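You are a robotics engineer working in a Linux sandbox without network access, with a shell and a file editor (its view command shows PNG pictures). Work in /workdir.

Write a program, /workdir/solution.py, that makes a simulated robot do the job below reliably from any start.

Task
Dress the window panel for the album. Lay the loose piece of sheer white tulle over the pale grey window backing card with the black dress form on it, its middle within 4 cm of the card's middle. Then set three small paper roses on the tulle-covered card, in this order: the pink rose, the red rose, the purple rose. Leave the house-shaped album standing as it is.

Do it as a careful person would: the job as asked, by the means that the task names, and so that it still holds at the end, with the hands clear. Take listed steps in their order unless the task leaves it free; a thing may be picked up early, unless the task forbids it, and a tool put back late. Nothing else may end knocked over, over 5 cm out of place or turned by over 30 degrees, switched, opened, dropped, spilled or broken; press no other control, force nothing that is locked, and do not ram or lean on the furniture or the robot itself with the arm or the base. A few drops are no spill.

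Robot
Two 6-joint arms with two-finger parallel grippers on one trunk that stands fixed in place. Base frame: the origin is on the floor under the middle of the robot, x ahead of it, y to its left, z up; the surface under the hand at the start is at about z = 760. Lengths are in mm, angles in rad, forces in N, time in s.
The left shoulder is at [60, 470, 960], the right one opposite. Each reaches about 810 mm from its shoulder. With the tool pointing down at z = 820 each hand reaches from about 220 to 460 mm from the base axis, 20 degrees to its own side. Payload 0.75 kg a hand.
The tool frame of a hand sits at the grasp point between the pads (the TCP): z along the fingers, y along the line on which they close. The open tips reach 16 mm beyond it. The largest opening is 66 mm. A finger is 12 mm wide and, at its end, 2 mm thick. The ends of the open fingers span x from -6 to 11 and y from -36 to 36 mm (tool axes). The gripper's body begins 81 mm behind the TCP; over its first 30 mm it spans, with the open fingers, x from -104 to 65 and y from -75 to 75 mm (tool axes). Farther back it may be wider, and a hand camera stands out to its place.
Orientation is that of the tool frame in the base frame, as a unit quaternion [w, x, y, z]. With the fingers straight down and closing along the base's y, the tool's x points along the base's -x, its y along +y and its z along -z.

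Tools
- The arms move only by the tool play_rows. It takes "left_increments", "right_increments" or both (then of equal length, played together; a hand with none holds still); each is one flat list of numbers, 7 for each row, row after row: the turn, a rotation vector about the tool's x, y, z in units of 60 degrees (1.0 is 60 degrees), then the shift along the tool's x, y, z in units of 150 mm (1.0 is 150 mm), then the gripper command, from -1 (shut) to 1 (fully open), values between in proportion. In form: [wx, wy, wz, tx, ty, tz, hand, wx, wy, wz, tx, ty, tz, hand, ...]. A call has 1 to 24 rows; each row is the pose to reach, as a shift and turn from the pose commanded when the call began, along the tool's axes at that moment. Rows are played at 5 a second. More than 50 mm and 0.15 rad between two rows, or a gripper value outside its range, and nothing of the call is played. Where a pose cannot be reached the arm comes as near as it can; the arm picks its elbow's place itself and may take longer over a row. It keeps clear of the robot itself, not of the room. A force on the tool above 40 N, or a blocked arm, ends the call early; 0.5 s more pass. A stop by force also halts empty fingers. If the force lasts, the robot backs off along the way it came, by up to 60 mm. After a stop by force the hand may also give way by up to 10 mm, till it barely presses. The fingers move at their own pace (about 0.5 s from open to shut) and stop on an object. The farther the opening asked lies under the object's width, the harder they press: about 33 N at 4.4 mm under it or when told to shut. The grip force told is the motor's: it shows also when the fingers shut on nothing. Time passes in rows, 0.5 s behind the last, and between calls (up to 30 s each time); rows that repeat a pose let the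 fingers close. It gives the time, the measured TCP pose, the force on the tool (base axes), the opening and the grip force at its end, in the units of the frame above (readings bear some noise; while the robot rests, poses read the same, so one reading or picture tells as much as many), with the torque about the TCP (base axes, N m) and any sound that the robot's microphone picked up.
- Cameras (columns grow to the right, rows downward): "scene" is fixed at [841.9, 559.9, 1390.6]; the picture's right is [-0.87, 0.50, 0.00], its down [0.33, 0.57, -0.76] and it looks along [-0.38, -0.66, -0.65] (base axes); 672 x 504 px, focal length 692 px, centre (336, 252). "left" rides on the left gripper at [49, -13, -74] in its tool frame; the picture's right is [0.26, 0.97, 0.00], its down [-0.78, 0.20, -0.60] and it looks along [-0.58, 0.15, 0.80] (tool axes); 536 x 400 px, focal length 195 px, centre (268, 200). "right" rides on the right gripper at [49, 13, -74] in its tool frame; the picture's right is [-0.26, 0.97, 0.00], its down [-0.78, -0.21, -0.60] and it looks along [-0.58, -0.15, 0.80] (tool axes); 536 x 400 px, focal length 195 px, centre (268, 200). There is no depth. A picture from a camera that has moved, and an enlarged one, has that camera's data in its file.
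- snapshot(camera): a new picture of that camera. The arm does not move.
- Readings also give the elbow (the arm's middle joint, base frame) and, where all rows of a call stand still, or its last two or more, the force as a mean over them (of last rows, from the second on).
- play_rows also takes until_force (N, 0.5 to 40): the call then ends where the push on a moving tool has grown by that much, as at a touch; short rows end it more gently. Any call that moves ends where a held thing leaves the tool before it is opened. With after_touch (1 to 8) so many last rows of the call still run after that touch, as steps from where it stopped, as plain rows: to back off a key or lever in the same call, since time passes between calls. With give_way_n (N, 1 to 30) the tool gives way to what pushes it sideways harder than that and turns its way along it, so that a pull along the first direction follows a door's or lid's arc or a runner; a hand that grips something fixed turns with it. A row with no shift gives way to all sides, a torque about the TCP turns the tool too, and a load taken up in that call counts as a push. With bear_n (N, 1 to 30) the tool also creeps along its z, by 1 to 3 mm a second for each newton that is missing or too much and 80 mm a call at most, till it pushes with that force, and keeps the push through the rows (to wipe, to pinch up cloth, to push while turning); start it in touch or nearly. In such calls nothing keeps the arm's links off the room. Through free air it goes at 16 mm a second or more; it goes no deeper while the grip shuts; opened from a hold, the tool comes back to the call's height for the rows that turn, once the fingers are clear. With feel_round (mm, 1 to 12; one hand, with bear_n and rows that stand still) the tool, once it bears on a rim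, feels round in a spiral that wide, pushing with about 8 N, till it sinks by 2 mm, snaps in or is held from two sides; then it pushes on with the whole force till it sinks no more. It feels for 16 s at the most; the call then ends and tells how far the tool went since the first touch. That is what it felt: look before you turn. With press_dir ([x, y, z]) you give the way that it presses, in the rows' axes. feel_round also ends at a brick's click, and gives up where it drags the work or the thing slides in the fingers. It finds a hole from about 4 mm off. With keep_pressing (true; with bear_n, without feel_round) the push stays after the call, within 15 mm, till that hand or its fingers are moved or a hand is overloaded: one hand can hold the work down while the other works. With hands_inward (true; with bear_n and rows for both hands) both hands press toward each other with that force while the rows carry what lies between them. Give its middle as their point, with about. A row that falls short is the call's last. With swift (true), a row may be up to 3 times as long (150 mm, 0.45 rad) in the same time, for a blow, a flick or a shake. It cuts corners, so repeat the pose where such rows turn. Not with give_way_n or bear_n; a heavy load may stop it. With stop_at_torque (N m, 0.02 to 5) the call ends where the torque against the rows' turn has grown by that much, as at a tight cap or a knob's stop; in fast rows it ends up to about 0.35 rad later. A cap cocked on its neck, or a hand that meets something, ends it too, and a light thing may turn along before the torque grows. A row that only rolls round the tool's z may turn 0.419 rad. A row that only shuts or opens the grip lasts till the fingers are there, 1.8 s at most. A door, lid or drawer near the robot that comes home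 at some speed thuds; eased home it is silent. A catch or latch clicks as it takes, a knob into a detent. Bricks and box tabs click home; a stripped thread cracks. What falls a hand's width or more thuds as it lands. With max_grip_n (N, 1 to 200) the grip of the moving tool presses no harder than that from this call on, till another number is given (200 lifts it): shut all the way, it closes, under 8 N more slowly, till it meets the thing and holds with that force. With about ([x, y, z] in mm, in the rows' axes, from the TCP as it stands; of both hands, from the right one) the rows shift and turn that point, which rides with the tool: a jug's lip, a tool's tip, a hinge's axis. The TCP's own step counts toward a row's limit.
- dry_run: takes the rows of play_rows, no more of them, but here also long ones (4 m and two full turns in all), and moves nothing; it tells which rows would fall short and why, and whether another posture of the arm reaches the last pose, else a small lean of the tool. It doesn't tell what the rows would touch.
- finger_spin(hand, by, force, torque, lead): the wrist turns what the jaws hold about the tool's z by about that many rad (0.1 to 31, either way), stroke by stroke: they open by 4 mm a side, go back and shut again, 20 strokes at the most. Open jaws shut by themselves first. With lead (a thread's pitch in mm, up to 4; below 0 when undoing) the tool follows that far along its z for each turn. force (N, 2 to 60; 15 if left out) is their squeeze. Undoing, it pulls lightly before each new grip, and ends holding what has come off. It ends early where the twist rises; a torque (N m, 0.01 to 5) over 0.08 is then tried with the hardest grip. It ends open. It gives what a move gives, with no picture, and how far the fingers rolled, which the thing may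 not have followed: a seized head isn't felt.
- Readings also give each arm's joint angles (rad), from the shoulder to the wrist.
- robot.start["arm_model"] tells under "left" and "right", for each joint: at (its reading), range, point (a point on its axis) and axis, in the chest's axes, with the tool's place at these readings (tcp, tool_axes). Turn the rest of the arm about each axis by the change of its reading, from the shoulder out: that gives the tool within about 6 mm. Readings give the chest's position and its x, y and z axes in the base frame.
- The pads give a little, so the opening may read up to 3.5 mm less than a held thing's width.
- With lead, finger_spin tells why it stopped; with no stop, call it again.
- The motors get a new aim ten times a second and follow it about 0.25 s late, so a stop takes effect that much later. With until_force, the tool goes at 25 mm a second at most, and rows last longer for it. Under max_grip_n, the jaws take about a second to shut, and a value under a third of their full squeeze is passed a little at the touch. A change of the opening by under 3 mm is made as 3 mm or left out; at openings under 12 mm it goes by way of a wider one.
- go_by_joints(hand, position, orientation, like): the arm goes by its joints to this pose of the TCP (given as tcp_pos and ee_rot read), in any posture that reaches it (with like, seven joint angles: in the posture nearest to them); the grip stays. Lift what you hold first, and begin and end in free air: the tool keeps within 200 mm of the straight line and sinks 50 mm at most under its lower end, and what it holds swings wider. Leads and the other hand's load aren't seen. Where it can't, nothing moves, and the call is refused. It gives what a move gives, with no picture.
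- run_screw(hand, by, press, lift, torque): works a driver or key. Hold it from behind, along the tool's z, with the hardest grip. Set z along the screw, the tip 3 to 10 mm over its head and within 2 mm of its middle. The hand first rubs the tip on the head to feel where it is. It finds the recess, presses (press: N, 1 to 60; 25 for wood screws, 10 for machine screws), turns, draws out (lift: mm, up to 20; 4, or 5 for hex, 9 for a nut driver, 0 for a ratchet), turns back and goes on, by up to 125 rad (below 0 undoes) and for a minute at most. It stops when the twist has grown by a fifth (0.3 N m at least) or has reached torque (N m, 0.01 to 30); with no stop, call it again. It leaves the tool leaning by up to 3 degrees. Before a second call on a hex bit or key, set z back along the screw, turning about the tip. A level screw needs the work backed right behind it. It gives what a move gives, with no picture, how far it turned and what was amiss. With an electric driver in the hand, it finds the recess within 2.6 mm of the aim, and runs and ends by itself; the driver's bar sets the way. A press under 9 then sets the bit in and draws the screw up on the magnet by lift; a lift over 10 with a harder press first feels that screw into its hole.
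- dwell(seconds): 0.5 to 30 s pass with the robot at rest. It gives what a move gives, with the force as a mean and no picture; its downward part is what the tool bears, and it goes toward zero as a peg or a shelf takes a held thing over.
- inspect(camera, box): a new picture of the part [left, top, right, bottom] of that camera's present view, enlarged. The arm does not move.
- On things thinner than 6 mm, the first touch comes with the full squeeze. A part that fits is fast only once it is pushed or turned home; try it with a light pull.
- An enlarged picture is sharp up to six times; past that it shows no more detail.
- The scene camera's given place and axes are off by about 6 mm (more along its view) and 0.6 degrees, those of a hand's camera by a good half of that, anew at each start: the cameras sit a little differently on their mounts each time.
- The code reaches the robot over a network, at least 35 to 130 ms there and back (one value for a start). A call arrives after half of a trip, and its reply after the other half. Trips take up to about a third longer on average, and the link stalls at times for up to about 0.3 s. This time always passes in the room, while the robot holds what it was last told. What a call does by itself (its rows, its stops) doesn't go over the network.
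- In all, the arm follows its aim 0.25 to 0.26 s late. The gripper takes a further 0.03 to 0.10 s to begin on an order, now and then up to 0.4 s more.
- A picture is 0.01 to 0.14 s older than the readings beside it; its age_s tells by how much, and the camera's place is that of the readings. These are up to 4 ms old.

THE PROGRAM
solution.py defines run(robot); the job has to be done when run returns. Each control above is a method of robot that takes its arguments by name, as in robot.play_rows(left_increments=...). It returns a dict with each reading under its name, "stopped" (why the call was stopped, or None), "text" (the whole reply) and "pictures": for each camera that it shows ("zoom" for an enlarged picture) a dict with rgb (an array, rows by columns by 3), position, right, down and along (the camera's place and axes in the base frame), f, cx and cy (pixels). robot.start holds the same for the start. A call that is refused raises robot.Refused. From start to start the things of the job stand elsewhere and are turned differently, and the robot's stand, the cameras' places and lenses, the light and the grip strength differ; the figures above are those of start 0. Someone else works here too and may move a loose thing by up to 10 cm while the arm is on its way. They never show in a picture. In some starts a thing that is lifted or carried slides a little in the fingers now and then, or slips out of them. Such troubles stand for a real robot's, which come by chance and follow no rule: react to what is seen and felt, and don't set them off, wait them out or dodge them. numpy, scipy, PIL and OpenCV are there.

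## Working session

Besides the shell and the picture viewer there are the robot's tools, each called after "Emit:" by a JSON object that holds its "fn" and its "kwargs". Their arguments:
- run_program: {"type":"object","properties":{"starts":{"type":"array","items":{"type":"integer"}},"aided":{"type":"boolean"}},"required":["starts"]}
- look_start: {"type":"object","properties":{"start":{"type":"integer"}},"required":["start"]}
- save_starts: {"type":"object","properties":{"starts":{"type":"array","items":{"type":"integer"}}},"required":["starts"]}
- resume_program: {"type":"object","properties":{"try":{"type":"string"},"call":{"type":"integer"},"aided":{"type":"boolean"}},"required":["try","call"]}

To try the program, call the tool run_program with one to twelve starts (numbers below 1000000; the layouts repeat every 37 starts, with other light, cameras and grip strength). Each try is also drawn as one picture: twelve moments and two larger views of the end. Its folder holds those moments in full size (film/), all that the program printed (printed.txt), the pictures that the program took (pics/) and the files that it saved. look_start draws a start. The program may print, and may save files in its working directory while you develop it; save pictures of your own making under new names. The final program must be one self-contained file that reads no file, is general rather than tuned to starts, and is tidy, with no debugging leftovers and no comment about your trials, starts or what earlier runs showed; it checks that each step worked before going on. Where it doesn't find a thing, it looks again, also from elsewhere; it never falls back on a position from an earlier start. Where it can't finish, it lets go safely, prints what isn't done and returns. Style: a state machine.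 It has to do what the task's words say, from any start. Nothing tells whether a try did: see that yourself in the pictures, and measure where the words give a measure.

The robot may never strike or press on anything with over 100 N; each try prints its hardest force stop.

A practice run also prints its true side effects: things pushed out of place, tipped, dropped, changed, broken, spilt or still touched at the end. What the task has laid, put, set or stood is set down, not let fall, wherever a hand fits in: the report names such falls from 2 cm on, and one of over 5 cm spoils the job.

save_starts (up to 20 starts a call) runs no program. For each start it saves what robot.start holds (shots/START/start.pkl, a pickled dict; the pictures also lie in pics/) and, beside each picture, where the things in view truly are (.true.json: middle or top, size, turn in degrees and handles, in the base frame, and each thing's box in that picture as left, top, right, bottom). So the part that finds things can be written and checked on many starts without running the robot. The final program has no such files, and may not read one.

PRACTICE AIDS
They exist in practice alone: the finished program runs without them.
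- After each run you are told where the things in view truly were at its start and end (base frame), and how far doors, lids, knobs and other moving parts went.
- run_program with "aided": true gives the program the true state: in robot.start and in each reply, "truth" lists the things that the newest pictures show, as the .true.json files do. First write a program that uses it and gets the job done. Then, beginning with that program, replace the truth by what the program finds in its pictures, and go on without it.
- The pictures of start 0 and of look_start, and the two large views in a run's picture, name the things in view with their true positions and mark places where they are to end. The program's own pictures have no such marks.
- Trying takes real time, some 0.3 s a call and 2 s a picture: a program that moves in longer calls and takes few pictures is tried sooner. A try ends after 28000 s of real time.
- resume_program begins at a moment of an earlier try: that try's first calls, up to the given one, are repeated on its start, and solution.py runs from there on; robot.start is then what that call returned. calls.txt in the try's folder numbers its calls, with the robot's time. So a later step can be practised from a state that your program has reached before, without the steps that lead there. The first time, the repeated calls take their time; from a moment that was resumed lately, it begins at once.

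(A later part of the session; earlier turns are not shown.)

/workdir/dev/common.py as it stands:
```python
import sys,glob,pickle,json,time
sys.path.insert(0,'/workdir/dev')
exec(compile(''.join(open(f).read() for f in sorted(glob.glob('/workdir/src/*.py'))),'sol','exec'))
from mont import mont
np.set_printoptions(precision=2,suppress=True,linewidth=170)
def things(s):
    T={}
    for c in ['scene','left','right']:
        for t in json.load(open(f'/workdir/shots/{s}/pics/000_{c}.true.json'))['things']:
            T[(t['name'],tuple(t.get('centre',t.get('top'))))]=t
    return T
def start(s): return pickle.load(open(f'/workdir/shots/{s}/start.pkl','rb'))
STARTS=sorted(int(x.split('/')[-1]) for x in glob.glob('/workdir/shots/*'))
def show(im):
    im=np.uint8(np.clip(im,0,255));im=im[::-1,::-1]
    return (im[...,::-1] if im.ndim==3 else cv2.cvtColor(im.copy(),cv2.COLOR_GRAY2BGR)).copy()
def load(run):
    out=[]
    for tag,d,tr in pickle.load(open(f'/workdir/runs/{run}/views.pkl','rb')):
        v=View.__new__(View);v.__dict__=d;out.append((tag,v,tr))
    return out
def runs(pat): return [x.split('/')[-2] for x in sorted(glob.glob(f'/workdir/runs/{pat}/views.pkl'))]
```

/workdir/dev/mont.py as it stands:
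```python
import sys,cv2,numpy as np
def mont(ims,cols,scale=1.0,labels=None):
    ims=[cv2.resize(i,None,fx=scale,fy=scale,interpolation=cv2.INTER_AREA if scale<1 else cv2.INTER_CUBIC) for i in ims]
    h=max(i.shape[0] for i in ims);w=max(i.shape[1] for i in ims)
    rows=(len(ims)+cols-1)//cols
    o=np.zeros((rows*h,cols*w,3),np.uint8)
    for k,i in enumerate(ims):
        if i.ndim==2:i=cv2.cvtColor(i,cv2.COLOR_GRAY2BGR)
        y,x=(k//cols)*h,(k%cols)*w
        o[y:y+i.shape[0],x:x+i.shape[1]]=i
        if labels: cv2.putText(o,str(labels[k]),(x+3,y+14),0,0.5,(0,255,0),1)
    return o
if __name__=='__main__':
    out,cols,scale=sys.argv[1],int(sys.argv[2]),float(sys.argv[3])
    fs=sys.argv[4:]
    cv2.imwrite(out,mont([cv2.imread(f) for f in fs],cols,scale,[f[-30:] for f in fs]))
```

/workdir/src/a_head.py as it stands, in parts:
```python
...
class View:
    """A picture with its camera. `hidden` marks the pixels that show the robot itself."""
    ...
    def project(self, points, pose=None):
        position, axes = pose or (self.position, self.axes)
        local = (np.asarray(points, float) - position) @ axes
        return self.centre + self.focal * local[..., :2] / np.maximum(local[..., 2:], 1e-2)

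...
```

Emit:
{"fn": "run_program", "kwargs": {"starts": [1,4,6,7,9], "aided": true}}

```text
start 1: the program ran to its end; ended at 196 s after 151 calls; force stops 0; side effects: rose tipped; picture: runs/011_start1/film.png
truly, at the start (base frame, mm): tulle piece middle [304.0, -33.0, 763.0], its own corners [[258.0, 21.0, 760.0], [266.0, -86.0, 760.0], [348.0, -86.0, 760.0], [340.0, 21.0, 760.0]], 100% lying open; window backing top [467.0, -28.0, 763.0], turned -92.0 degrees; paper rose middle [395.0, 247.0, 764.0], turned 130.0 degrees; paper rose middle [576.0, 232.0, 764.0], turned 71.0 degrees; paper rose middle [411.0, 131.0, 764.0], turned 77.0 degrees; mini album middle [626.0, -254.0, 866.0], turned 63.0 degrees; large tulle bow knot middle [630.0, -310.0, 954.0], turned to -0.2 degrees (shut 0.0, open 188.0); large tulle bow middle [636.0, -318.0, 956.0], its own corners [[669.0, -271.0, 946.0], [631.0, -330.0, 978.0], [626.0, -345.0, 923.0], [606.0, -363.0, 932.0]], 32% lying open; craft mat top [527.0, -118.0, 761.0], turned -90.0 degrees; dotted album page middle [625.0, -254.0, 850.0], turned to 2.8 degrees (shut 0.0, open 255.0); window backing middle [467.0, -28.0, 762.0], turned -90.0 degrees; small tulle bow middle [686.0, -243.0, 969.0], its own corners [[680.0, -267.0, 995.0], [689.0, -249.0, 999.0], [703.0, -229.0, 994.0], [674.0, -276.0, 987.0]], 23% lying open; small tulle bow knot middle [682.0, -240.0, 954.0], turned to -0.1 degrees (shut 0.0, open 188.0); flowered album page middle [639.0, -264.0, 850.0], turned to 9.6 degrees (shut 0.0, open 255.0); striped album page middle [641.0, -270.0, 847.0], turned to 8.5 degrees (shut 0.0, open 255.0); album cover middle [669.0, -285.0, 860.0], turned to 24.8 degrees (shut 0.0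, open 255.0)
truly, at the end (base frame, mm): tulle piece middle [475.0, -14.0, 766.0], its own corners [[450.0, 52.0, 763.0], [424.0, -53.0, 763.0], [500.0, -77.0, 764.0], [525.0, 21.0, 770.0]], 99% lying open; window backing top [467.0, -29.0, 763.0], turned -92.0 degrees; paper rose middle [450.0, -56.0, 772.0], turned -147.0 degrees; paper rose middle [462.0, -34.0, 768.0], turned 50.0 degrees; paper rose middle [462.0, -5.0, 767.0], turned 85.0 degrees; mini album middle [626.0, -254.0, 866.0], turned 63.0 degrees; window backing middle [467.0, -29.0, 762.0], turned -90.0 degrees; craft mat top [527.0, -118.0, 761.0], turned -90.0 degrees; album twine middle [686.0, -167.0, 861.0]; dotted album page middle [624.0, -254.0, 850.0], turned to 2.6 degrees (shut 0.0, open 255.0); small tulle bow knot middle [682.0, -240.0, 954.0], turned to -0.1 degrees (shut 0.0, open 188.0); small tulle bow middle [686.0, -243.0, 969.0], its own corners [[680.0, -267.0, 995.0], [689.0, -249.0, 999.0], [703.0, -229.0, 994.0], [674.0, -276.0, 987.0]], 23% lying open; flowered album page middle [639.0, -264.0, 850.0], turned to 9.5 degrees (shut 0.0, open 255.0); striped album page middle [641.0, -270.0, 847.0], turned to 8.2 degrees (shut 0.0, open 255.0); large tulle bow knot middle [630.0, -310.0, 954.0], turned to -0.2 degrees (shut 0.0, open 188.0); large tulle bow middle [636.0, -318.0, 956.0], its own corners [[669.0, -271.0, 946.0], [632.0, -330.0, 978.0], [626.0, -346.0, 923.0], [606.0, -363.0, 932.0]], 32% lying open
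truly, parts that move: large tulle bow knot turns from 0 (shut) to 188 (open) degrees: -0.2 at the start, -0.2 to -0.2 on the way, -0.2 at the end; dotted album page turns from 0 (shut) to 255 (open) degrees: 2.8 at the start, 2.6 to 2.8 on the way, 2.6 at the end; small tulle bow knot turns from 0 (shut) to 188 (open) degrees: -0.1 at the start, -0.1 to -0.1 on the way, -0.1 at the end; flowered album page turns from 0 (shut) to 255 (open) degrees: 9.6 at the start, 9.5 to 9.6 on the way, 9.5 at the end; striped album page turns from 0 (shut) to 255 (open) degrees: 8.5 at the start, 8.2 to 8.5 on the way, 8.2 at the end; album cover turns from 0 (shut) to 255 (open) degrees: 24.8 at the start, 24.8 to 24.9 on the way, 24.9 at the end

start 4: the program ran to its end; ended at 205 s after 152 calls; force stops 0; side effects: none; picture: runs/011_start4/film.png
truly, at the start (base frame, mm): tulle piece middle [304.0, 17.0, 763.0], its own corners [[258.0, 71.0, 760.0], [266.0, -36.0, 760.0], [348.0, -36.0, 760.0], [340.0, 71.0, 760.0]], 100% lying open; window backing top [467.0, 22.0, 763.0], turned -92.0 degrees; paper rose middle [388.0, 286.0, 764.0], turned 136.0 degrees; paper rose middle [573.0, 373.0, 764.0], turned -46.0 degrees; paper rose middle [296.0, 250.0, 764.0], turned -98.0 degrees; mini album middle [630.0, -195.0, 866.0], turned 53.0 degrees; craft mat top [527.0, -68.0, 761.0], turned -90.0 degrees; window backing middle [467.0, 22.0, 762.0], turned -90.0 degrees; large tulle bow knot middle [623.0, -251.0, 954.0], turned to -0.2 degrees (shut 0.0, open 188.0); dotted album page middle [628.0, -195.0, 850.0], turned to 2.7 degrees (shut 0.0, open 255.0); large tulle bow middle [627.0, -260.0, 956.0], its own corners [[669.0, -219.0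, 946.0], [621.0, -271.0, 978.0], [613.0, -285.0, 923.0], [590.0, -298.0, 932.0]], 32% lying open; flowered album page middle [640.0, -207.0, 850.0], turned to 9.6 degrees (shut 0.0, open 255.0); striped album page middle [642.0, -214.0, 847.0], turned to 8.4 degrees (shut 0.0, open 255.0); small tulle bow knot middle [688.0, -192.0, 954.0], turned to -0.1 degrees (shut 0.0, open 188.0); small tulle bow middle [690.0, -195.0, 969.0], its own corners [[681.0, -218.0, 995.0], [693.0, -201.0, 999.0], [710.0, -184.0, 994.0], [673.0, -225.0, 987.0]], 24% lying open; album cover middle [666.0, -233.0, 860.0], turned to 24.8 degrees (shut 0.0, open 255.0)
truly, at the end (base frame, mm): tulle piece middle [509.0, 43.0, 767.0], its own corners [[548.0, 102.0, 763.0], [447.0, 63.0, 763.0], [473.0, -16.0, 763.0], [565.0, 27.0, 780.0]], 100% lying open; window backing top [467.0, 21.0, 763.0], turned -92.0 degrees; paper rose middle [465.0, -7.0, 768.0], turned 156.0 degrees; paper rose middle [582.0, 355.0, 764.0], turned -103.0 degrees; paper rose middle [337.0, 189.0, 764.0], turned -97.0 degrees; mini album middle [630.0, -195.0, 866.0], turned 53.0 degrees; window backing middle [467.0, 21.0, 762.0], turned -90.0 degrees; craft mat top [527.0, -68.0, 761.0], turned -90.0 degrees; dotted album page middle [628.0, -195.0, 850.0], turned to 2.5 degrees (shut 0.0, open 255.0); album twine middle [704.0, -121.0, 861.0]; small tulle bow knot middle [688.0, -192.0, 954.0], turned to -0.1 degrees (shut 0.0, open 188.0); flowered album page middle [640.0, -207.0, 850.0], turned to 9.5 degrees (shut 0.0, open 255.0); small tulle bow middle [691.0, -195.0, 969.0], its own corners [[681.0, -218.0, 995.0], [693.0, -201.0, 999.0], [710.0, -185.0, 994.0], [673.0, -225.0, 987.0]], 24% lying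 open; large tulle bow knot middle [623.0, -251.0, 954.0], turned to -0.2 degrees (shut 0.0, open 188.0); striped album page middle [642.0, -214.0, 847.0], turned to 8.2 degrees (shut 0.0, open 255.0); large tulle bow middle [627.0, -260.0, 956.0], its own corners [[669.0, -219.0, 946.0], [621.0, -271.0, 978.0], [613.0, -285.0, 923.0], [590.0, -298.0, 932.0]], 32% lying open
truly, parts that move: large tulle bow knot turns from 0 (shut) to 188 (open) degrees: -0.2 at the start, -0.2 to -0.2 on the way, -0.2 at the end; dotted album page turns from 0 (shut) to 255 (open) degrees: 2.7 at the start, 2.5 to 2.7 on the way, 2.5 at the end; flowered album page turns from 0 (shut) to 255 (open) degrees: 9.6 at the start, 9.5 to 9.6 on the way, 9.5 at the end; striped album page turns from 0 (shut) to 255 (open) degrees: 8.4 at the start, 8.2 to 8.4 on the way, 8.2 at the end; small tulle bow knot turns from 0 (shut) to 188 (open) degrees: -0.1 at the start, -0.1 to -0.1 on the way, -0.1 at the end; album cover turns from 0 (shut) to 255 (open) degrees: 24.8 at the start, 24.8 to 25 on the way, 25 at the end; desk lamp head turns from 0 (shut) to 50 (open) degrees: 0 at the start, 0 to 0 on the way, 0 at the end

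start 6: the program ran to its end; ended at 184 s after 143 calls; force stops 0; side effects: none; picture: runs/011_start6/film.png
truly, at the start (base frame, mm): tulle piece middle [304.0, -83.0, 763.0], its own corners [[258.0, -29.0, 760.0], [266.0, -136.0, 760.0], [348.0, -136.0, 760.0], [340.0, -29.0, 760.0]], 100% lying open; window backing top [467.0, -78.0, 763.0], turned -92.0 degrees; paper rose middle [407.0, 132.0, 764.0], turned -179.0 degrees; paper rose middle [625.0, 90.0, 764.0], turned 178.0 degrees; paper rose middle [409.0, 279.0, 764.0], turned -130.0 degrees; mini album middle [606.0, -212.0, 866.0], turned 180.0 degrees; album twine middle [502.0, -198.0, 861.0]; small tulle bow middle [569.0, -164.0, 969.0], its own corners [[594.0, -158.0, 995.0], [573.0, -158.0, 999.0], [549.0, -155.0, 994.0], [604.0, -160.0, 987.0]], 23% lying open; small tulle bow knot middle [568.0, -168.0, 954.0], turned to -0.0 degrees (shut 0.0, open 188.0); window backing middle [467.0, -78.0, 762.0], turned -90.0 degrees; dotted album page middle [607.0, -214.0, 850.0], turned to 2.8 degrees (shut 0.0, open 255.0); flowered album page middle [610.0, -196.0, 850.0], turned to 9.6 degrees (shut 0.0, open 255.0); album cover middle [614.0, -160.0, 860.0], turned to 24.8 degrees (shut 0.0, open 255.0); striped album page middle [614.0, -192.0, 847.0], turned to 8.5 degrees (shut 0.0, open 255.0); craft mat top [527.0, -168.0, 761.0], turned -90.0 degrees; large tulle bow middle [659.0, -175.0, 956.0], its own corners [[602.0, -166.0, 946.0], [672.0, -174.0, 978.0], [688.0, -171.0, 923.0], [712.0, -181.0, 932.0]], 33% lying open
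truly, at the end (base frame, mm): tulle piece middle [457.0, -43.0, 766.0], its own corners [[491.0, 19.0, 762.0], [394.0, -28.0, 762.0], [425.0, -104.0, 763.0], [513.0, -50.0, 780.0]], 100% lying open; window backing top [467.0, -80.0, 763.0], turned -92.0 degrees; paper rose middle [417.0, -43.0, 767.0], turned 167.0 degrees; paper rose middle [437.0, -50.0, 768.0], turned 70.0 degrees; paper rose middle [460.0, -49.0, 770.0], turned -84.0 degrees; mini album middle [606.0, -212.0, 866.0], turned 180.0 degrees; small tulle bow middle [569.0, -164.0, 969.0], its own corners [[594.0, -158.0, 995.0], [573.0, -158.0, 999.0], [549.0, -155.0, 994.0], [604.0, -160.0, 987.0]], 23% lying open; small tulle bow knot middle [568.0, -168.0, 954.0], turned to -0.0 degrees (shut 0.0, open 188.0); album twine middle [502.0, -198.0, 861.0]; window backing middle [467.0, -80.0, 762.0], turned -90.0 degrees; album cover middle [615.0, -160.0, 860.0], turned to 24.9 degrees (shut 0.0, open 255.0); striped photo flap middle [564.0, -207.0, 826.0], turned to 0.0 degrees (shut 0.0, open 165.0); flowered album page middle [610.0, -197.0, 850.0], turned to 9.5 degrees (shut 0.0, open 255.0); craft mat top [527.0, -168.0, 761.0], turned -90.0 degrees; striped album page middle [614.0, -192.0, 847.0], turned to 8.3 degrees (shut 0.0, open 255.0); large tulle bow middle [659.0, -175.0, 956.0], its own corners [[602.0, -166.0, 946.0], [672.0, -173.0, 978.0], [688.0, -171.0, 923.0], [712.0, -181.0, 932.0]], 33% lying open
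truly, parts that move: small tulle bow knot turns from 0 (shut) to 188 (open) degrees: -0 at the start, -0 to -0 on the way, -0 at the end; dotted album page turns from 0 (shut) to 255 (open) degrees: 2.8 at the start, 2.6 to 2.8 on the way, 2.6 at the end; flowered album page turns from 0 (shut) to 255 (open) degrees: 9.6 at the start, 9.5 to 9.6 on the way, 9.5 at the end; album cover turns from 0 (shut) to 255 (open) degrees: 24.8 at the start, 24.8 to 24.9 on the way, 24.9 at the end; striped album page turns from 0 (shut) to 255 (open) degrees: 8.5 at the start, 8.3 to 8.5 on the way, 8.3 at the end; striped photo flap turns from 0 (shut) to 165 (open) degrees: 0 at the start, 0 to 0 on the way, 0 at the end; large tulle bow knot turns from 0 (shut) to 188 (open) degrees: -0.1 at the start, -0.1 to -0.1 on the way, -0.1 at the end

start 7: the program ran to its end; ended at 214 s after 142 calls; force stops 0; side effects: none; picture: runs/011_start7/film.png
truly, at the start (base frame, mm): tulle piece middle [298.0, -203.0, 763.0], its own corners [[303.0, -132.0, 760.0], [234.0, -214.0, 760.0], [291.0, -272.0, 760.0], [361.0, -190.0, 760.0]], 100% lying open; window backing top [416.0, -315.0, 763.0], turned -137.0 degrees; paper rose middle [404.0, -127.0, 764.0], turned -78.0 degrees; paper rose middle [736.0, -213.0, 764.0], turned 136.0 degrees; paper rose middle [580.0, -75.0, 764.0], turned 139.0 degrees; mini album middle [378.0, -567.0, 866.0], turned -8.0 degrees; large tulle bow knot middle [326.0, -589.0, 954.0], turned to -0.2 degrees (shut 0.0, open 188.0); large tulle bow middle [320.0, -597.0, 956.0], its own corners [[376.0, -613.0, 946.0], [307.0, -597.0, 978.0], [291.0, -596.0, 923.0], [268.0, -583.0, 932.0]], 33% lying open; dotted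 album page middle [377.0, -566.0, 850.0], turned to 2.7 degrees (shut 0.0, open 255.0); flowered album page middle [372.0, -582.0, 850.0], turned to 9.6 degrees (shut 0.0, open 255.0); craft mat top [395.0, -421.0, 761.0], turned -135.0 degrees; striped album page middle [367.0, -587.0, 847.0], turned to 8.4 degrees (shut 0.0, open 255.0); small tulle bow knot middle [409.0, -616.0, 954.0], turned to -0.1 degrees (shut 0.0, open 188.0); small tulle bow middle [408.0, -620.0, 969.0], its own corners [[383.0, -623.0, 995.0], [403.0, -625.0, 999.0], [427.0, -632.0, 994.0], [373.0, -620.0, 987.0]], 23% lying open; window backing middle [416.0, -315.0, 762.0], turned -135.0 degrees; album cover middle [362.0, -618.0, 860.0], turned to 24.8 degrees (shut 0.0, open 255.0)
truly, at the end (base frame, mm): tulle piece middle [298.0, -203.0, 763.0], its own corners [[303.0, -132.0, 760.0], [234.0, -214.0, 760.0], [291.0, -272.0, 760.0], [361.0, -190.0, 760.0]], 100% lying open; window backing top [418.0, -314.0, 763.0], turned -137.0 degrees; paper rose middle [404.0, -127.0, 764.0], turned -78.0 degrees; paper rose middle [736.0, -213.0, 764.0], turned 136.0 degrees; paper rose middle [580.0, -75.0, 764.0], turned 139.0 degrees; mini album middle [378.0, -567.0, 866.0], turned -8.0 degrees; window backing middle [418.0, -314.0, 762.0], turned -135.0 degrees; craft mat top [395.0, -421.0, 761.0], turned -135.0 degrees; large tulle bow middle [320.0, -597.0, 956.0], its own corners [[376.0, -613.0, 946.0], [308.0, -597.0, 978.0], [291.0, -596.0, 923.0], [268.0, -583.0, 932.0]], 33% lying open; small tulle bow knot middle [409.0, -616.0, 954.0], turned to -0.1 degrees (shut 0.0, open 188.0); striped album page middle [368.0, -587.0, 847.0], turned to 8.3 degrees (shut 0.0, open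 255.0); small tulle bow middle [408.0, -620.0, 969.0], its own corners [[383.0, -623.0, 995.0], [403.0, -625.0, 999.0], [427.0, -632.0, 994.0], [373.0, -620.0, 987.0]], 23% lying open; album cover middle [362.0, -618.0, 860.0], turned to 24.9 degrees (shut 0.0, open 255.0); card tag middle [719.0, -429.0, 761.0], turned -132.0 degrees; card tag middle [769.0, -373.0, 761.0], turned -137.0 degrees; glue bottle middle [738.0, -558.0, 855.0], turned -122.0 degrees
truly, parts that move: large tulle bow knot turns from 0 (shut) to 188 (open) degrees: -0.2 at the start, -0.2 to -0.2 on the way, -0.2 at the end; dotted album page turns from 0 (shut) to 255 (open) degrees: 2.7 at the start, 2.7 to 2.7 on the way, 2.7 at the end; flowered album page turns from 0 (shut) to 255 (open) degrees: 9.6 at the start, 9.6 to 9.6 on the way, 9.6 at the end; striped album page turns from 0 (shut) to 255 (open) degrees: 8.4 at the start, 8.3 to 8.4 on the way, 8.3 at the end; small tulle bow knot turns from 0 (shut) to 188 (open) degrees: -0.1 at the start, -0.1 to -0.1 on the way, -0.1 at the end; album cover turns from 0 (shut) to 255 (open) degrees: 24.8 at the start, 24.8 to 24.9 on the way, 24.9 at the end

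start 9: the program ran to its end; ended at 197 s after 145 calls; force stops 0; side effects: none; picture: runs/011_start9/film.png
truly, at the start (base frame, mm): tulle piece middle [304.0, 17.0, 763.0], its own corners [[258.0, 71.0, 760.0], [266.0, -36.0, 760.0], [348.0, -36.0, 760.0], [340.0, 71.0, 760.0]], 100% lying open; window backing top [467.0, 22.0, 763.0], turned -92.0 degrees; paper rose middle [387.0, 241.0, 764.0], turned 34.0 degrees; paper rose middle [568.0, 312.0, 764.0], turned -27.0 degrees; paper rose middle [287.0, 333.0, 764.0], turned -87.0 degrees; mini album middle [557.0, -236.0, 866.0], turned -148.0 degrees; small tulle bow knot middle [502.0, -219.0, 954.0], turned to -0.1 degrees (shut 0.0, open 188.0); small tulle bow middle [501.0, -215.0, 969.0], its own corners [[518.0, -196.0, 995.0], [501.0, -208.0, 999.0], [478.0, -217.0, 994.0], [528.0, -192.0, 987.0]], 24% lying open; album cover middle [537.0, -187.0, 860.0], turned to 24.8 degrees (shut 0.0, open 255.0); large tulle bow knot middle [583.0, -187.0, 954.0], turned to -0.2 degrees (shut 0.0, open 188.0); flowered album page middle [552.0, -221.0, 850.0], turned to 9.6 degrees (shut 0.0, open 255.0); striped album page middle [553.0, -214.0, 847.0], turned to 8.4 degrees (shut 0.0, open 255.0); large tulle bow middle [583.0, -177.0, 956.0], its own corners [[529.0, -199.0, 946.0], [593.0, -169.0, 978.0], [605.0, -158.0, 923.0], [631.0, -154.0, 932.0]], 33% lying open; dotted album page middle [559.0, -237.0, 850.0], turned to 2.8 degrees (shut 0.0, open 255.0); craft mat top [527.0, -68.0, 761.0], turned -90.0 degrees; window backing middle [467.0, 22.0, 762.0], turned -90.0 degrees
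truly, at the end (base frame, mm): tulle piece middle [304.0, 8.0, 763.0], its own corners [[255.0, 60.0, 760.0], [269.0, -47.0, 760.0], [351.0, -43.0, 760.0], [337.0, 63.0, 766.0]], 100% lying open; window backing top [466.0, 21.0, 763.0], turned -92.0 degrees; paper rose middle [459.0, -7.0, 767.0], turned 47.0 degrees; paper rose middle [461.0, 19.0, 767.0], turned -44.0 degrees; paper rose middle [462.0, 50.0, 767.0], turned -26.0 degrees; mini album middle [557.0, -236.0, 866.0], turned -148.0 degrees; window backing middle [466.0, 21.0, 762.0], turned -90.0 degrees; large tulle bow middle [583.0, -177.0, 956.0], its own corners [[529.0, -199.0, 946.0], [593.0, -169.0, 978.0], [605.0, -158.0, 923.0], [631.0, -154.0, 932.0]], 33% lying open; large tulle bow knot middle [584.0, -187.0, 954.0], turned to -0.2 degrees (shut 0.0, open 188.0); small tulle bow middle [501.0, -215.0, 969.0], its own corners [[518.0, -196.0, 995.0], [501.0, -208.0, 999.0], [478.0, -217.0, 994.0], [528.0, -192.0, 987.0]], 24% lying open; craft mat top [527.0, -68.0, 761.0], turned -90.0 degrees; small tulle bow knot middle [502.0, -219.0, 954.0], turned to -0.1 degrees (shut 0.0, open 188.0); album cover middle [537.0, -187.0, 860.0], turned to 24.9 degrees (shut 0.0, open 255.0); striped album page middle [553.0, -215.0, 847.0], turned to 8.3 degrees (shut 0.0, open 255.0); flowered album page middle [552.0, -221.0, 850.0], turned to 9.5 degrees (shut 0.0, open 255.0); dotted album page middle [559.0, -237.0, 850.0], turned to 2.6 degrees (shut 0.0, open 255.0)
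truly, parts that move: small tulle bow knot turns from 0 (shut) to 188 (open) degrees: -0.1 at the start, -0.1 to -0.1 on the way, -0.1 at the end; album cover turns from 0 (shut) to 255 (open) degrees: 24.8 at the start, 24.8 to 24.9 on the way, 24.9 at the end; large tulle bow knot turns from 0 (shut) to 188 (open) degrees: -0.2 at the start, -0.2 to -0.2 on the way, -0.2 at the end; flowered album page turns from 0 (shut) to 255 (open) degrees: 9.6 at the start, 9.5 to 9.6 on the way, 9.5 at the end; striped album page turns from 0 (shut) to 255 (open) degrees: 8.4 at the start, 8.3 to 8.4 on the way, 8.3 at the end; dotted album page turns from 0 (shut) to 255 (open) degrees: 2.8 at the start, 2.6 to 2.8 on the way, 2.6 at the end
```

```bash
cd /workdir; cat > dev/lg.py <<'E'
import sys,re,numpy as np
for f in sys.argv[1:]:
    print('==',f)
    for l in open(f):
        w=l.split()
        if w[0] in('before','lifted','over','laid','set') and 'card' in l:
            n=[float(x) for x in re.findall(r'-?\d+\.?\d*',l)];C=np.array(n[5:17]).reshape(4,3);d=C[0]+C[3]-C[1]-C[2]
            print(' ',w[0],n[:2],'top',n[3],n[4],'rot %.0f'%(np.degrees(np.arctan2(-d[0],d[1]))-4),C[:,2].astype(int),w[-1])
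        elif w[0] in('PAR','pinch','grip','held','halted','touch','cal'):print(' ',l.strip()[:110] if w[0]!='halted' else l.strip()[-130:])
        elif w[0]=='rose' and 'Blossom' not in l:print(l[:120])
E
python dev/lg.py runs/011_*/log.txt
```

```text
== runs/011_start1/log.txt
  cal 317 350 [ 0.7  0.2 -0.3 -3.   1.  -3.5] [ 2.   5.3 -5.3] (array([462., -32.]), np.float64(0.0), 0.94517934
  PAR 32 -90 [20, 0] 22
  before [304.0, -33.0] top 766.0 1.0 rot 0 [760 760 760 760] 66.0
  touch True 760.04
  pinch 1.9
  lifted [311.0, -28.0] top 798.0 0.82 rot -11 [760 764 783 782] 1.9
  over [470.0, -26.0] top 804.0 0.85 rot -11 [763 771 790 779] 1.9
  laid [457.0, -23.0] top 779.0 0.99 rot -12 [763 762 766 768] 35.6
  touch True 759.03 [array([-0.6, -0.3])]
  grip 19.5 7.1
  held 19.2 [array([-7.6, -0.5])]
  touch True 764.58
  set [474.0, -10.0] top 777.0 1.0 rot -18 [762 763 763 771] 66.0
  touch True 758.87 [array([-0.8,  0.9])]
  grip 19.2 5.0
  held 18.9 []
  touch True 763.01
  set [477.0, -14.0] top 776.0 1.0 rot -18 [762 763 763 771] 66.0
  touch True 759.07 [array([-1.2, -1. ])]
  grip 19.2 6.5
  held 18.9 [array([-1.4, -0.5])]
  touch True 762.93
  set [475.0, -14.0] top 776.0 0.99 rot -18 [763 763 764 770] 66.0
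== runs/011_start4/log.txt
  cal 321 346 [ 0.  -0.4  1.  -0.4  1.2  0.6] [ 5.4 -4.5 -1.9] (array([457.,  23.]), np.float64(0.0), 0.93447637
  PAR 24 -90 [21, 0] 22
  before [304.0, 17.0] top 766.0 1.0 rot 0 [760 760 760 760] 66.1
  touch True 760.99
  pinch 1.5
  lifted [310.0, 27.0] top 809.0 0.82 rot -21 [778 760 772 800] 1.5
  over [473.0, 29.0] top 812.0 0.8 rot -20 [780 763 775 803] 1.5
  laid [464.0, 31.0] top 787.0 1.0 rot -26 [766 762 763 785] 27.7
  touch True 759.12 [array([-0.4,  0.1])]
  grip 19.4 7.5
  held 19.4 [array([-2.3, -0.7])]
  touch True 763.88
  set [501.0, 48.0] top 782.0 1.0 rot -67 [763 763 763 779] 66.1
  touch True 758.74 [array([-1.2,  1.8])]
  grip 19.0 6.1
  0.0], [0.0, 0.0, 1.0]]', 'stopped in row 5 (left hand): the held thing left the tool; the commanded pose is now the measured one']
  held 0.0 []
  touch True 763.76
  set [504.0, 45.0] top 782.0 1.0 rot -68 [763 763 763 779] 66.1
  touch True 759.4 [array([ 0.4, -0.1])]
  grip 19.0 5.9
  0.0], [0.0, 0.0, 1.0]]', 'stopped in row 8 (left hand): the held thing left the tool; the commanded pose is now the measured one']
  held 0.0 []
  touch True 763.69
  set [509.0, 43.0] top 783.0 1.0 rot -71 [763 763 763 780] 66.1
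== runs/011_start6/log.txt
  cal 317 348 [ 0.5 -0.1  0.  -1.1 -0.6 -0.2] [ 2.2 -1.2 -0. ] (array([472., -77.]), np.float64(0.0), 0.94716620
  PAR 32 -90 [20, 25] 22
  before [304.0, -83.0] top 766.0 1.0 rot 0 [760 760 760 760] 65.9
  touch True 760.7
  pinch 1.6
  lifted [315.0, -82.0] top 799.0 0.79 rot 6 [760 760 780 779] 1.6
  over [479.0, -77.0] top 805.0 0.8 rot 8 [763 772 793 776] 1.6
  laid [469.0, -77.0] top 783.0 0.97 rot 17 [762 763 762 773] 35.6
  touch True 760.75 [array([-6.3,  1.8])]
  grip 19.2 7.7
  held 19.2 [array([-14.2,  -1.2])]
  touch True 767.4
  set [466.0, -74.0] top 783.0 0.97 rot 17 [762 763 762 776] 65.9
  touch True 760.62 [array([-5.2,  3.9])]
  grip 18.9 8.8
  held 18.9 [array([-13.5,  -4.4])]
  touch True 766.54
  set [465.0, -80.0] top 780.0 0.99 rot 17 [762 763 762 776] 65.9
  touch True 760.79 [array([-6.5,  0.5])]
  grip 19.2 7.2
  held 19.2 [array([-10.9,  -1.7])]
  touch True 764.83
  set [457.0, -43.0] top 780.0 1.0 rot -65 [762 762 763 780] 65.9
== runs/011_start7/log.txt
  cal 316 350 [ 0.  -0.3  0.7 -0.5 -1.5  1.4] [1.  0.9 7.2] (array([ 419., -315.]), np.float64(-0.79412480965741
  PAR 28 -90 [20, -25] 22
  before [298.0, -203.0] top 766.0 1.0 rot -44 [760 760 760 760] 66.0
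  halted ['chest position: [0.2, -0.1, 959.9]', 'chest axes: [[1.0, 0.0, 0.0], [0.0, 1.0, 0.0], [0.0, 0.0, 1.0]]']
  halted ['chest position: [0.2, -0.1, 959.9]', 'chest axes: [[1.0, 0.0, 0.0], [0.0, 1.0, 0.0], [0.0, 0.0, 1.0]]']
  touch False 806.64
  halted ['chest position: [0.2, -0.1, 959.9]', 'chest axes: [[1.0, 0.0, 0.0], [0.0, 1.0, 0.0], [0.0, 0.0, 1.0]]']
  pinch 0.0
  halted ['chest position: [0.2, -0.1, 959.9]', 'chest axes: [[1.0, 0.0, 0.0], [0.0, 1.0, 0.0], [0.0, 0.0, 1.0]]']
  lifted [298.0, -203.0] top 766.0 1.0 rot -44 [760 760 760 760] 0.0
  over [298.0, -203.0] top 766.0 1.0 rot -44 [760 760 760 760] 0.0
  laid [298.0, -203.0] top 766.0 1.0 rot -44 [760 760 760 760] 32.0
  touch True 761.96 [array([-4.4,  1.2])]
  grip 0.0 1.8
  held 0.0 []
  touch True 763.25
  set [298.0, -203.0] top 766.0 1.0 rot -44 [760 760 760 760] 65.5
  touch True 771.32 []
  grip 0.0 5.1
  held 0.0 []
  touch True 763.58
  set [298.0, -203.0] top 766.0 1.0 rot -44 [760 760 760 760] 65.5
  touch True 767.46 [array([-15.4,  -1.1])]
  grip 0.0 5.7
  held 0.0 []
  touch True 763.51
  set [298.0, -203.0] top 766.0 1.0 rot -44 [760 760 760 760] 65.5
== runs/011_start9/log.txt
  cal 315 350 [-0.8 -0.   0.2  1.9 -0.6 -0.9] [ 2.8 -0.9 -2. ] (array([468.,  22.]), np.float64(-0.0261799387799
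  PAR 20 -90 [22, -20] 22
  before [304.0, 17.0] top 766.0 1.0 rot 0 [760 760 760 760] 66.0
  touch True 761.14
  pinch 1.1
  lifted [304.0, 8.0] top 768.0 1.0 rot 3 [760 760 760 766] 0.8
  over [304.0, 8.0] top 768.0 1.0 rot 3 [760 760 760 766] 0.8
  laid [304.0, 8.0] top 768.0 1.0 rot 3 [760 760 760 766] 23.7
  touch True 759.78 [array([-3.5,  0.1])]
  grip 18.8 6.0
  held 18.8 [array([-5.1, -0.4])]
  touch True 763.79
  set [304.0, 8.0] top 768.0 1.0 rot 3 [760 760 760 766] 65.8
  touch True 759.64 [array([-1.9,  0.5])]
  grip 19.5 6.7
  held 19.5 []
  touch True 763.58
  set [304.0, 8.0] top 768.0 1.0 rot 3 [760 760 760 766] 65.5
  touch True 759.86 [array([-3.7,  2.4])]
  grip 18.8 8.6
  held 18.3 [array([-8.8, -2.8])]
  touch True 766.99
  set [304.0, 8.0] top 768.0 1.0 rot 3 [760 760 760 766] 66.0
```

```bash
cd /workdir; cat > dev/t_v.py <<'E'
from common import *
ims=[];lab=[]
for r in runs(sys.argv[1]):
    for tag,v,tr in load(r):
        if tag in sys.argv[4:]: ims.append(v.rgb[...,::-1]);lab.append(r[9:]+tag)
cv2.imwrite('dev/m1.png',mont(ims,int(sys.argv[2]),float(sys.argv[3]),lab))
E
python dev/t_v.py '011_start[146]' 3 0.62 held_z held
```

```text
(no output)
```

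View /workdir/dev/m1.png

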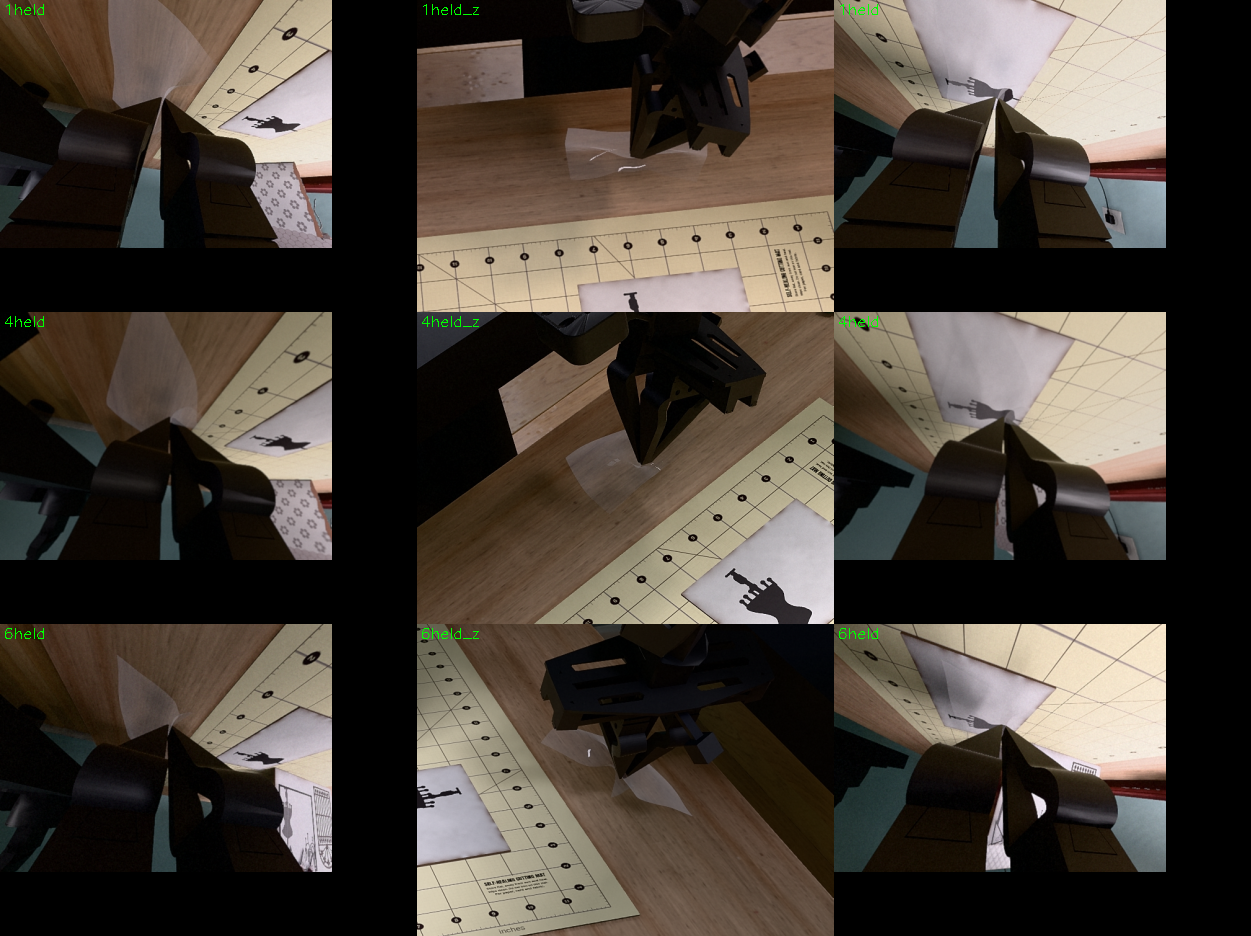

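```bash
cd /workdir; tail -28 runs/011_start6/calls.txt | cut -c1-100; tail -24 runs/011_start6/log.txt | cut -c1-110; grep -n 'halted\|touch\|^rose' -B1 runs/011_start7/log.txt | cut -c1-150 | sed -n 18,60p
```

```text
116 151.7 s play_rows
117 152.7 s play_rows
118 153.7 s play_rows
119 154.7 s play_rows
120 155.7 s play_rows
121 156.7 s play_rows
122 157.7 s play_rows
123 157.8 s snapshot
124 158.9 s play_rows
125 161.7 s play_rows
126 162.9 s play_rows
127 164.5 s play_rows
128 169.2 s play_rows
129 169.4 s snapshot
130 170.8 s play_rows
131 171.8 s play_rows
132 172.8 s play_rows
133 173.8 s play_rows
134 174.9 s play_rows
135 175.9 s play_rows
136 176.9 s play_rows
137 177.9 s play_rows
138 179.1 s play_rows
139 180.9 s play_rows
140 182.7 s play_rows
141 182.8 s snapshot
142 182.9 s inspect
143 184.4 s play_rows
   mv [411.7 275.8 763. ] [-105.   24.] err [-1.  -2.3  0.8] 43.7
   mv [411.7 275.8 761. ] [-105.   24.] err [-1.3 -2.3  0.3] 43.7
   mv [411.7 275.8 759. ] [-105.   24.] err [-1.1 -2.3  1.8] 44.0
   mv [411.7 275.8 757. ] [-105.   24.] err [-0.9 -2.3  3.8] 44.3
touch True 760.79 [array([-6.5,  0.5])]
   mv [411.7 275.8 762.3] [-105.   24.] err [-2.1 -2.9 -0.6] 43.7
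grip 19.2 7.2
   mv [411.7 275.8 786.8] [-105.   24.] err [-4.4 -2.  -1.8] 19.2
   mv [467.2 -54.2 790. ] [-58.5  30. ] err [0.5 2.3 0.1] 19.2
held 19.2 [array([-10.9,  -1.7])]
   mv [467.2 -54.2 774. ] [-58.5  30. ] err [ 0.6  2.  -0.5] 19.2
   mv [467.2 -54.2 772. ] [-58.5  30. ] err [ 0.   2.2 -1.7] 19.2
   mv [467.2 -54.2 770. ] [-58.5  30. ] err [ 0.4  1.7 -0.9] 19.2
   mv [467.2 -54.2 768. ] [-58.5  30. ] err [-0.3  1.7 -1.9] 19.2
   mv [467.2 -54.2 766. ] [-58.5  30. ] err [-0.1  1.  -0.4] 19.2
   mv [467.2 -54.2 764. ] [-58.5  30. ] err [0.1 0.5 1.1] 19.2
   mv [467.2 -54.2 762. ] [-58.5  30. ] err [0.3 0.4 2.8] 19.2
touch True 764.83
   mv [467.2 -54.2 765.8] [-58.5  30. ] err [ 0.4 -0.5  1.3] 19.2
   mv [467.2 -54.2 800. ] [-58.5  30. ] err [-1.2  0.3 -0.8] 29.4
   mv [445.9 -34.4 870. ] [-58.5  20. ] err [0.5 1.9 0.5] 65.9
set [457.0, -43.0, 766.0] 780.0 1.0 [[491.0, 19.0, 762.0], [394.0, -28.0, 762.0], [425.0, -104.0, 763.0], [513
set [465.3 -51.2] [Blossom(place=array([440. , -47.5]), strength=np.float64(0.7870642232894898), warmth=np.flo
   mv [446.3 -32.5 950. ] [-58.3  20.2] err [-0.5 -0.2 -2.1] 65.9
58:touch True 761.96 [array([-4.4,  1.2])]
--
73-   mv [ 394.9 -331.7  756. ] [-107.   30.] err [0.1 0.9 7.3] 0.0
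74:touch True 763.25
--
80-   mv [ 743.5 -211.8  830. ] [15. 42.] err [-2.4  1.5  2.5] 43.5
81:rose 1 [ 739. -213.] [Blossom(place=array([ 737.5, -213.7]), strength=np.float64(0.7632544469833374), warmth=np.float32(1.1476676), ground_warmth=n
82-   mv [ 742.  -212.5  782. ] [15. 42.] err [-4.4  1.1 -2. ] 43.5
83:rose 1 [ 737.5 -213.7] [Blossom(place=array([ 738. , -213.7]), strength=np.float64(0.7121775984764099), warmth=np.float32(1.147248), ground_warmth=
--
86-   mv [ 742.6 -212.5  765. ] [15. 42.] err [0.2 2.5 6.3] 43.5
87:touch True 771.32 []
--
102-   mv [ 413.9 -314.   756. ] [-107.   30.] err [ 1.  -0.2  7.6] 0.0
103:touch True 763.58
--
109-   mv [586.4 -74.1 830. ] [15. 30.] err [-2.5  3.1  4.7] 43.5
110:rose 2 [583. -75.] [Blossom(place=array([581.7, -75.5]), strength=np.float64(0.42086626172065733), warmth=np.float32(-0.059668064), ground_warmth=
111-   mv [585.2 -75.5 782. ] [-0. 30.] err [0.1 1.  3.7] 43.5
112:rose 2 [581.7 -75.5] [Blossom(place=array([582.1, -75.5]), strength=np.float64(0.5063445162773133), warmth=np.float32(-0.061990023), ground_warmth
--
118-   mv [585.6 -75.5 759. ] [ 0. 30.] err [1.2 3.4 8.5] 43.5
119:touch True 767.46 [array([-15.4,  -1.1])]
--
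134-   mv [ 432.9 -296.2  756. ] [-107.   30.] err [1.2 1.  7.5] 0.0
135:touch True 763.51
```

```bash
cd /workdir; sed -n '44,62p;80,92p;109,123p' runs/011_start7/log.txt | cut -c1-110; cat > solution.py <<'E'
import numpy as np
from scipy.spatial.transform import Rotation
def run(robot):
    f=open('log.txt','w');s=robot.start
    w,x,y,z=s['left_ee_rot'];R=Rotation.from_quat([x,y,z,w]).as_matrix()
    def rep(tag,r):
        tr=robot.inspect(camera='scene',box=[300,170,460,290])['truth'];robot.snapshot(camera='left')
        t=[t for t in tr if t['name']=='tulle piece'][0]
        print(tag,r['left_tcp_pos'],r['left_gripper_width'],t['centre'],t['top_z'],t['own_corners'][0],t['own_corners'][3],file=f,flush=True)
    rep('start',s)
    def step(tag,d,g,n=2):rep(tag,robot.play_rows(left_increments=[0,0,0,*(np.array([0,0,d])@R/150),g]*n))
    for i in range(3):step('down',-2,-1)
    step('wait',0,-1,5)
    step('up',9,-1);step('open',0,-.12,3);step('wait',0,-.12,5)
    for i in range(4):step('up',8,-.12)
E
python - <<'E'
import sys;sys.path.insert(0,'/workdir/dev')
from common import *
print(View(start(6)['pictures']['scene']).project([467,-70,765]))
E
```

```text
end [298.0, -203.0, 763.0] 766.0 1.0 [[303.0, -132.0, 760.0], [234.0, -214.0, 760.0], [291.0, -272.0, 760.0], 
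   mv [ 406.3 -129.8  830. ] [-105.   24.] err [ 1.6  1.8 12. ] 44.0
rose 0 [ 407. -127.] [Blossom(place=array([ 405.7, -126.4]), strength=np.float64(0.3482816994190216), warmth=n
   mv [ 404.9 -129.1  782. ] [-105.   24.] err [2.3 2.1 8.9] 44.0
rose 0 [ 405.7 -126.4] [Blossom(place=array([ 405.2, -127.1]), strength=np.float64(0.35443986535072325), warmt
   mv [ 404.4 -129.9  769. ] [-105.   24.] err [1.1 2.8 8.1] 44.0
   mv [ 404.4 -129.9  767. ] [-105.   24.] err [0.2 1.8 6.1] 44.0
   mv [ 404.4 -129.9  765. ] [-105.   24.] err [-0.2  1.4  5.4] 44.0
   mv [ 404.4 -129.9  763. ] [-105.   24.] err [-0.5  1.3  5.4] 44.0
   mv [ 404.4 -129.9  761. ] [-105.   24.] err [-1.   0.7  4.9] 44.0
   mv [ 404.4 -129.9  759. ] [-105.   24.] err [-0.8  0.9  5.1] 44.0
   mv [ 404.4 -129.9  757. ] [-105.   24.] err [-1.2  0.5  5.1] 44.0
   mv [ 404.4 -129.9  755. ] [-105.   24.] err [-1.1  0.5  7. ] 44.0
   mv [ 404.4 -129.9  753. ] [-105.   24.] err [-0.8  0.6  9. ] 44.5
touch True 761.96 [array([-4.4,  1.2])]
   mv [ 404.4 -129.9  763.5] [-105.   24.] err [ 0.5  2.5 11.8] 44.0
grip 0.0 1.8
   mv [ 404.4 -129.9  788. ] [-105.   24.] err [ 0.5  1.9 10. ] 0.0
   mv [ 394.9 -331.7  790. ] [-107.   30.] err [1.8 5.7 6.8] 0.0
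   mv [ 743.5 -211.8  830. ] [15. 42.] err [-2.4  1.5  2.5] 43.5
rose 1 [ 739. -213.] [Blossom(place=array([ 737.5, -213.7]), strength=np.float64(0.7632544469833374), warmth=n
   mv [ 742.  -212.5  782. ] [15. 42.] err [-4.4  1.1 -2. ] 43.5
rose 1 [ 737.5 -213.7] [Blossom(place=array([ 738. , -213.7]), strength=np.float64(0.7121775984764099), warmth
   mv [ 742.6 -212.5  769. ] [15. 42.] err [-1.4  2.4  2.3] 43.5
   mv [ 742.6 -212.5  767. ] [15. 42.] err [-0.3  2.5  4.5] 43.5
   mv [ 742.6 -212.5  765. ] [15. 42.] err [0.2 2.5 6.3] 43.5
touch True 771.32 []
   mv [ 742.6 -212.5  772.8] [15. 42.] err [-0.9  1.1  4.2] 43.5
grip 0.0 5.1
   mv [ 742.6 -212.5  797.3] [15. 42.] err [-0.9 -0.2 -0.2] 0.0
   mv [ 413.9 -314.   790. ] [-107.   30.] err [3.8 3.  7.9] 0.0
held 0.0 []
   mv [586.4 -74.1 830. ] [15. 30.] err [-2.5  3.1  4.7] 43.5
rose 2 [583. -75.] [Blossom(place=array([581.7, -75.5]), strength=np.float64(0.42086626172065733), warmth=np.f
   mv [585.2 -75.5 782. ] [-0. 30.] err [0.1 1.  3.7] 43.5
rose 2 [581.7 -75.5] [Blossom(place=array([582.1, -75.5]), strength=np.float64(0.5063445162773133), warmth=np.
   mv [585.6 -75.5 769. ] [ 0. 30.] err [0.  1.6 5.2] 43.5
   mv [585.6 -75.5 767. ] [ 0. 30.] err [0.6 1.6 5.8] 43.5
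   mv [585.6 -75.5 765. ] [ 0. 30.] err [1.4 2.9 7.9] 43.5
   mv [585.6 -75.5 763. ] [ 0. 30.] err [0.6 2.2 5.1] 43.5
   mv [585.6 -75.5 761. ] [ 0. 30.] err [0.5 2.5 6.7] 43.5
   mv [585.6 -75.5 759. ] [ 0. 30.] err [1.2 3.4 8.5] 43.5
touch True 767.46 [array([-15.4,  -1.1])]
   mv [585.6 -75.5 769. ] [ 0. 30.] err [-0.7 -0.1  1.8] 43.5
grip 0.0 5.7
   mv [585.6 -75.5 793.5] [ 0. 30.] err [0.4 1.2 4.4] 0.0
   mv [ 432.9 -296.2  790. ] [-107.   30.] err [1.7 2.  6.7] 0.0
[356.17 264.48]
```

```bash
cd /workdir; sed -i 's/box=\[300,170,460,290\]/box=[276,204,436,324]/' solution.py
```

```text
(no output)
```

Emit:
{"fn": "resume_program", "kwargs": {"try": "011_start6", "call": 133, "aided": true}}

```text
start 6: the program ran to its end; ended at 194 s after 35 calls; force stops 0; side effects: none; picture: runs/012_start6/film.png
truly, at the start (base frame, mm): tulle piece middle [304.0, -83.0, 763.0], its own corners [[258.0, -29.0, 760.0], [266.0, -136.0, 760.0], [348.0, -136.0, 760.0], [340.0, -29.0, 760.0]], 100% lying open; window backing top [467.0, -78.0, 763.0], turned -92.0 degrees; paper rose middle [407.0, 132.0, 764.0], turned -179.0 degrees; paper rose middle [625.0, 90.0, 764.0], turned 178.0 degrees; paper rose middle [409.0, 279.0, 764.0], turned -130.0 degrees; mini album middle [606.0, -212.0, 866.0], turned 180.0 degrees; album twine middle [502.0, -198.0, 861.0]; small tulle bow middle [569.0, -164.0, 969.0], its own corners [[594.0, -158.0, 995.0], [573.0, -158.0, 999.0], [549.0, -155.0, 994.0], [604.0, -160.0, 987.0]], 23% lying open; small tulle bow knot middle [568.0, -168.0, 954.0], turned to -0.0 degrees (shut 0.0, open 188.0); window backing middle [467.0, -78.0, 762.0], turned -90.0 degrees; dotted album page middle [607.0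, -214.0, 850.0], turned to 2.8 degrees (shut 0.0, open 255.0); flowered album page middle [610.0, -196.0, 850.0], turned to 9.6 degrees (shut 0.0, open 255.0); album cover middle [614.0, -160.0, 860.0], turned to 24.8 degrees (shut 0.0, open 255.0); striped album page middle [614.0, -192.0, 847.0], turned to 8.5 degrees (shut 0.0, open 255.0); craft mat top [527.0, -168.0, 761.0], turned -90.0 degrees; large tulle bow middle [659.0, -175.0, 956.0], its own corners [[602.0, -166.0, 946.0], [672.0, -174.0, 978.0], [688.0, -171.0, 923.0], [712.0, -181.0, 932.0]], 33% lying open
truly, at the end (base frame, mm): tulle piece middle [462.0, -26.0, 765.0], its own corners [[509.0, 26.0, 762.0], [404.0, 3.0, 762.0], [417.0, -79.0, 763.0], [515.0, -47.0, 779.0]], 100% lying open; window backing top [467.0, -80.0, 763.0], turned -92.0 degrees; paper rose middle [423.0, -22.0, 768.0], turned 167.0 degrees; paper rose middle [441.0, -30.0, 768.0], turned 22.0 degrees; paper rose middle [457.0, -43.0, 771.0], turned -88.0 degrees; mini album middle [606.0, -212.0, 866.0], turned 180.0 degrees; window backing middle [467.0, -80.0, 762.0], turned -90.0 degrees; craft mat top [527.0, -168.0, 761.0], turned -90.0 degrees; album cover middle [615.0, -160.0, 860.0], turned to 25.0 degrees (shut 0.0, open 255.0); striped album page middle [614.0, -192.0, 847.0], turned to 8.1 degrees (shut 0.0, open 255.0); flowered album page middle [610.0, -197.0, 850.0], turned to 9.5 degrees (shut 0.0, open 255.0); dotted album page middle [607.0, -214.0, 850.0], turned to 2.5 degrees (shut 0.0, open 255.0); small tulle bow middle [569.0, -164.0, 969.0], its own corners [[594.0, -158.0, 995.0], [573.0, -158.0, 999.0], [549.0, -155.0, 994.0], [604.0, -160.0, 987.0]], 23% lying open; large tulle bow middle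 [659.0, -175.0, 956.0], its own corners [[602.0, -166.0, 946.0], [672.0, -173.0, 978.0], [688.0, -171.0, 923.0], [712.0, -181.0, 932.0]], 33% lying open; card tag middle [762.0, 55.0, 761.0], turned -87.0 degrees; card tag middle [758.0, 130.0, 761.0], turned -92.0 degrees
truly, parts that move: small tulle bow knot turns from 0 (shut) to 188 (open) degrees: -0 at the start, -0 to -0 on the way, -0 at the end; dotted album page turns from 0 (shut) to 255 (open) degrees: 2.8 at the start, 2.5 to 2.8 on the way, 2.5 at the end; flowered album page turns from 0 (shut) to 255 (open) degrees: 9.6 at the start, 9.5 to 9.6 on the way, 9.5 at the end; album cover turns from 0 (shut) to 255 (open) degrees: 24.8 at the start, 24.8 to 25 on the way, 25 at the end; striped album page turns from 0 (shut) to 255 (open) degrees: 8.5 at the start, 8.1 to 8.5 on the way, 8.1 at the end; striped photo flap turns from 0 (shut) to 165 (open) degrees: 0 at the start, 0 to 0 on the way, 0 at the end
```

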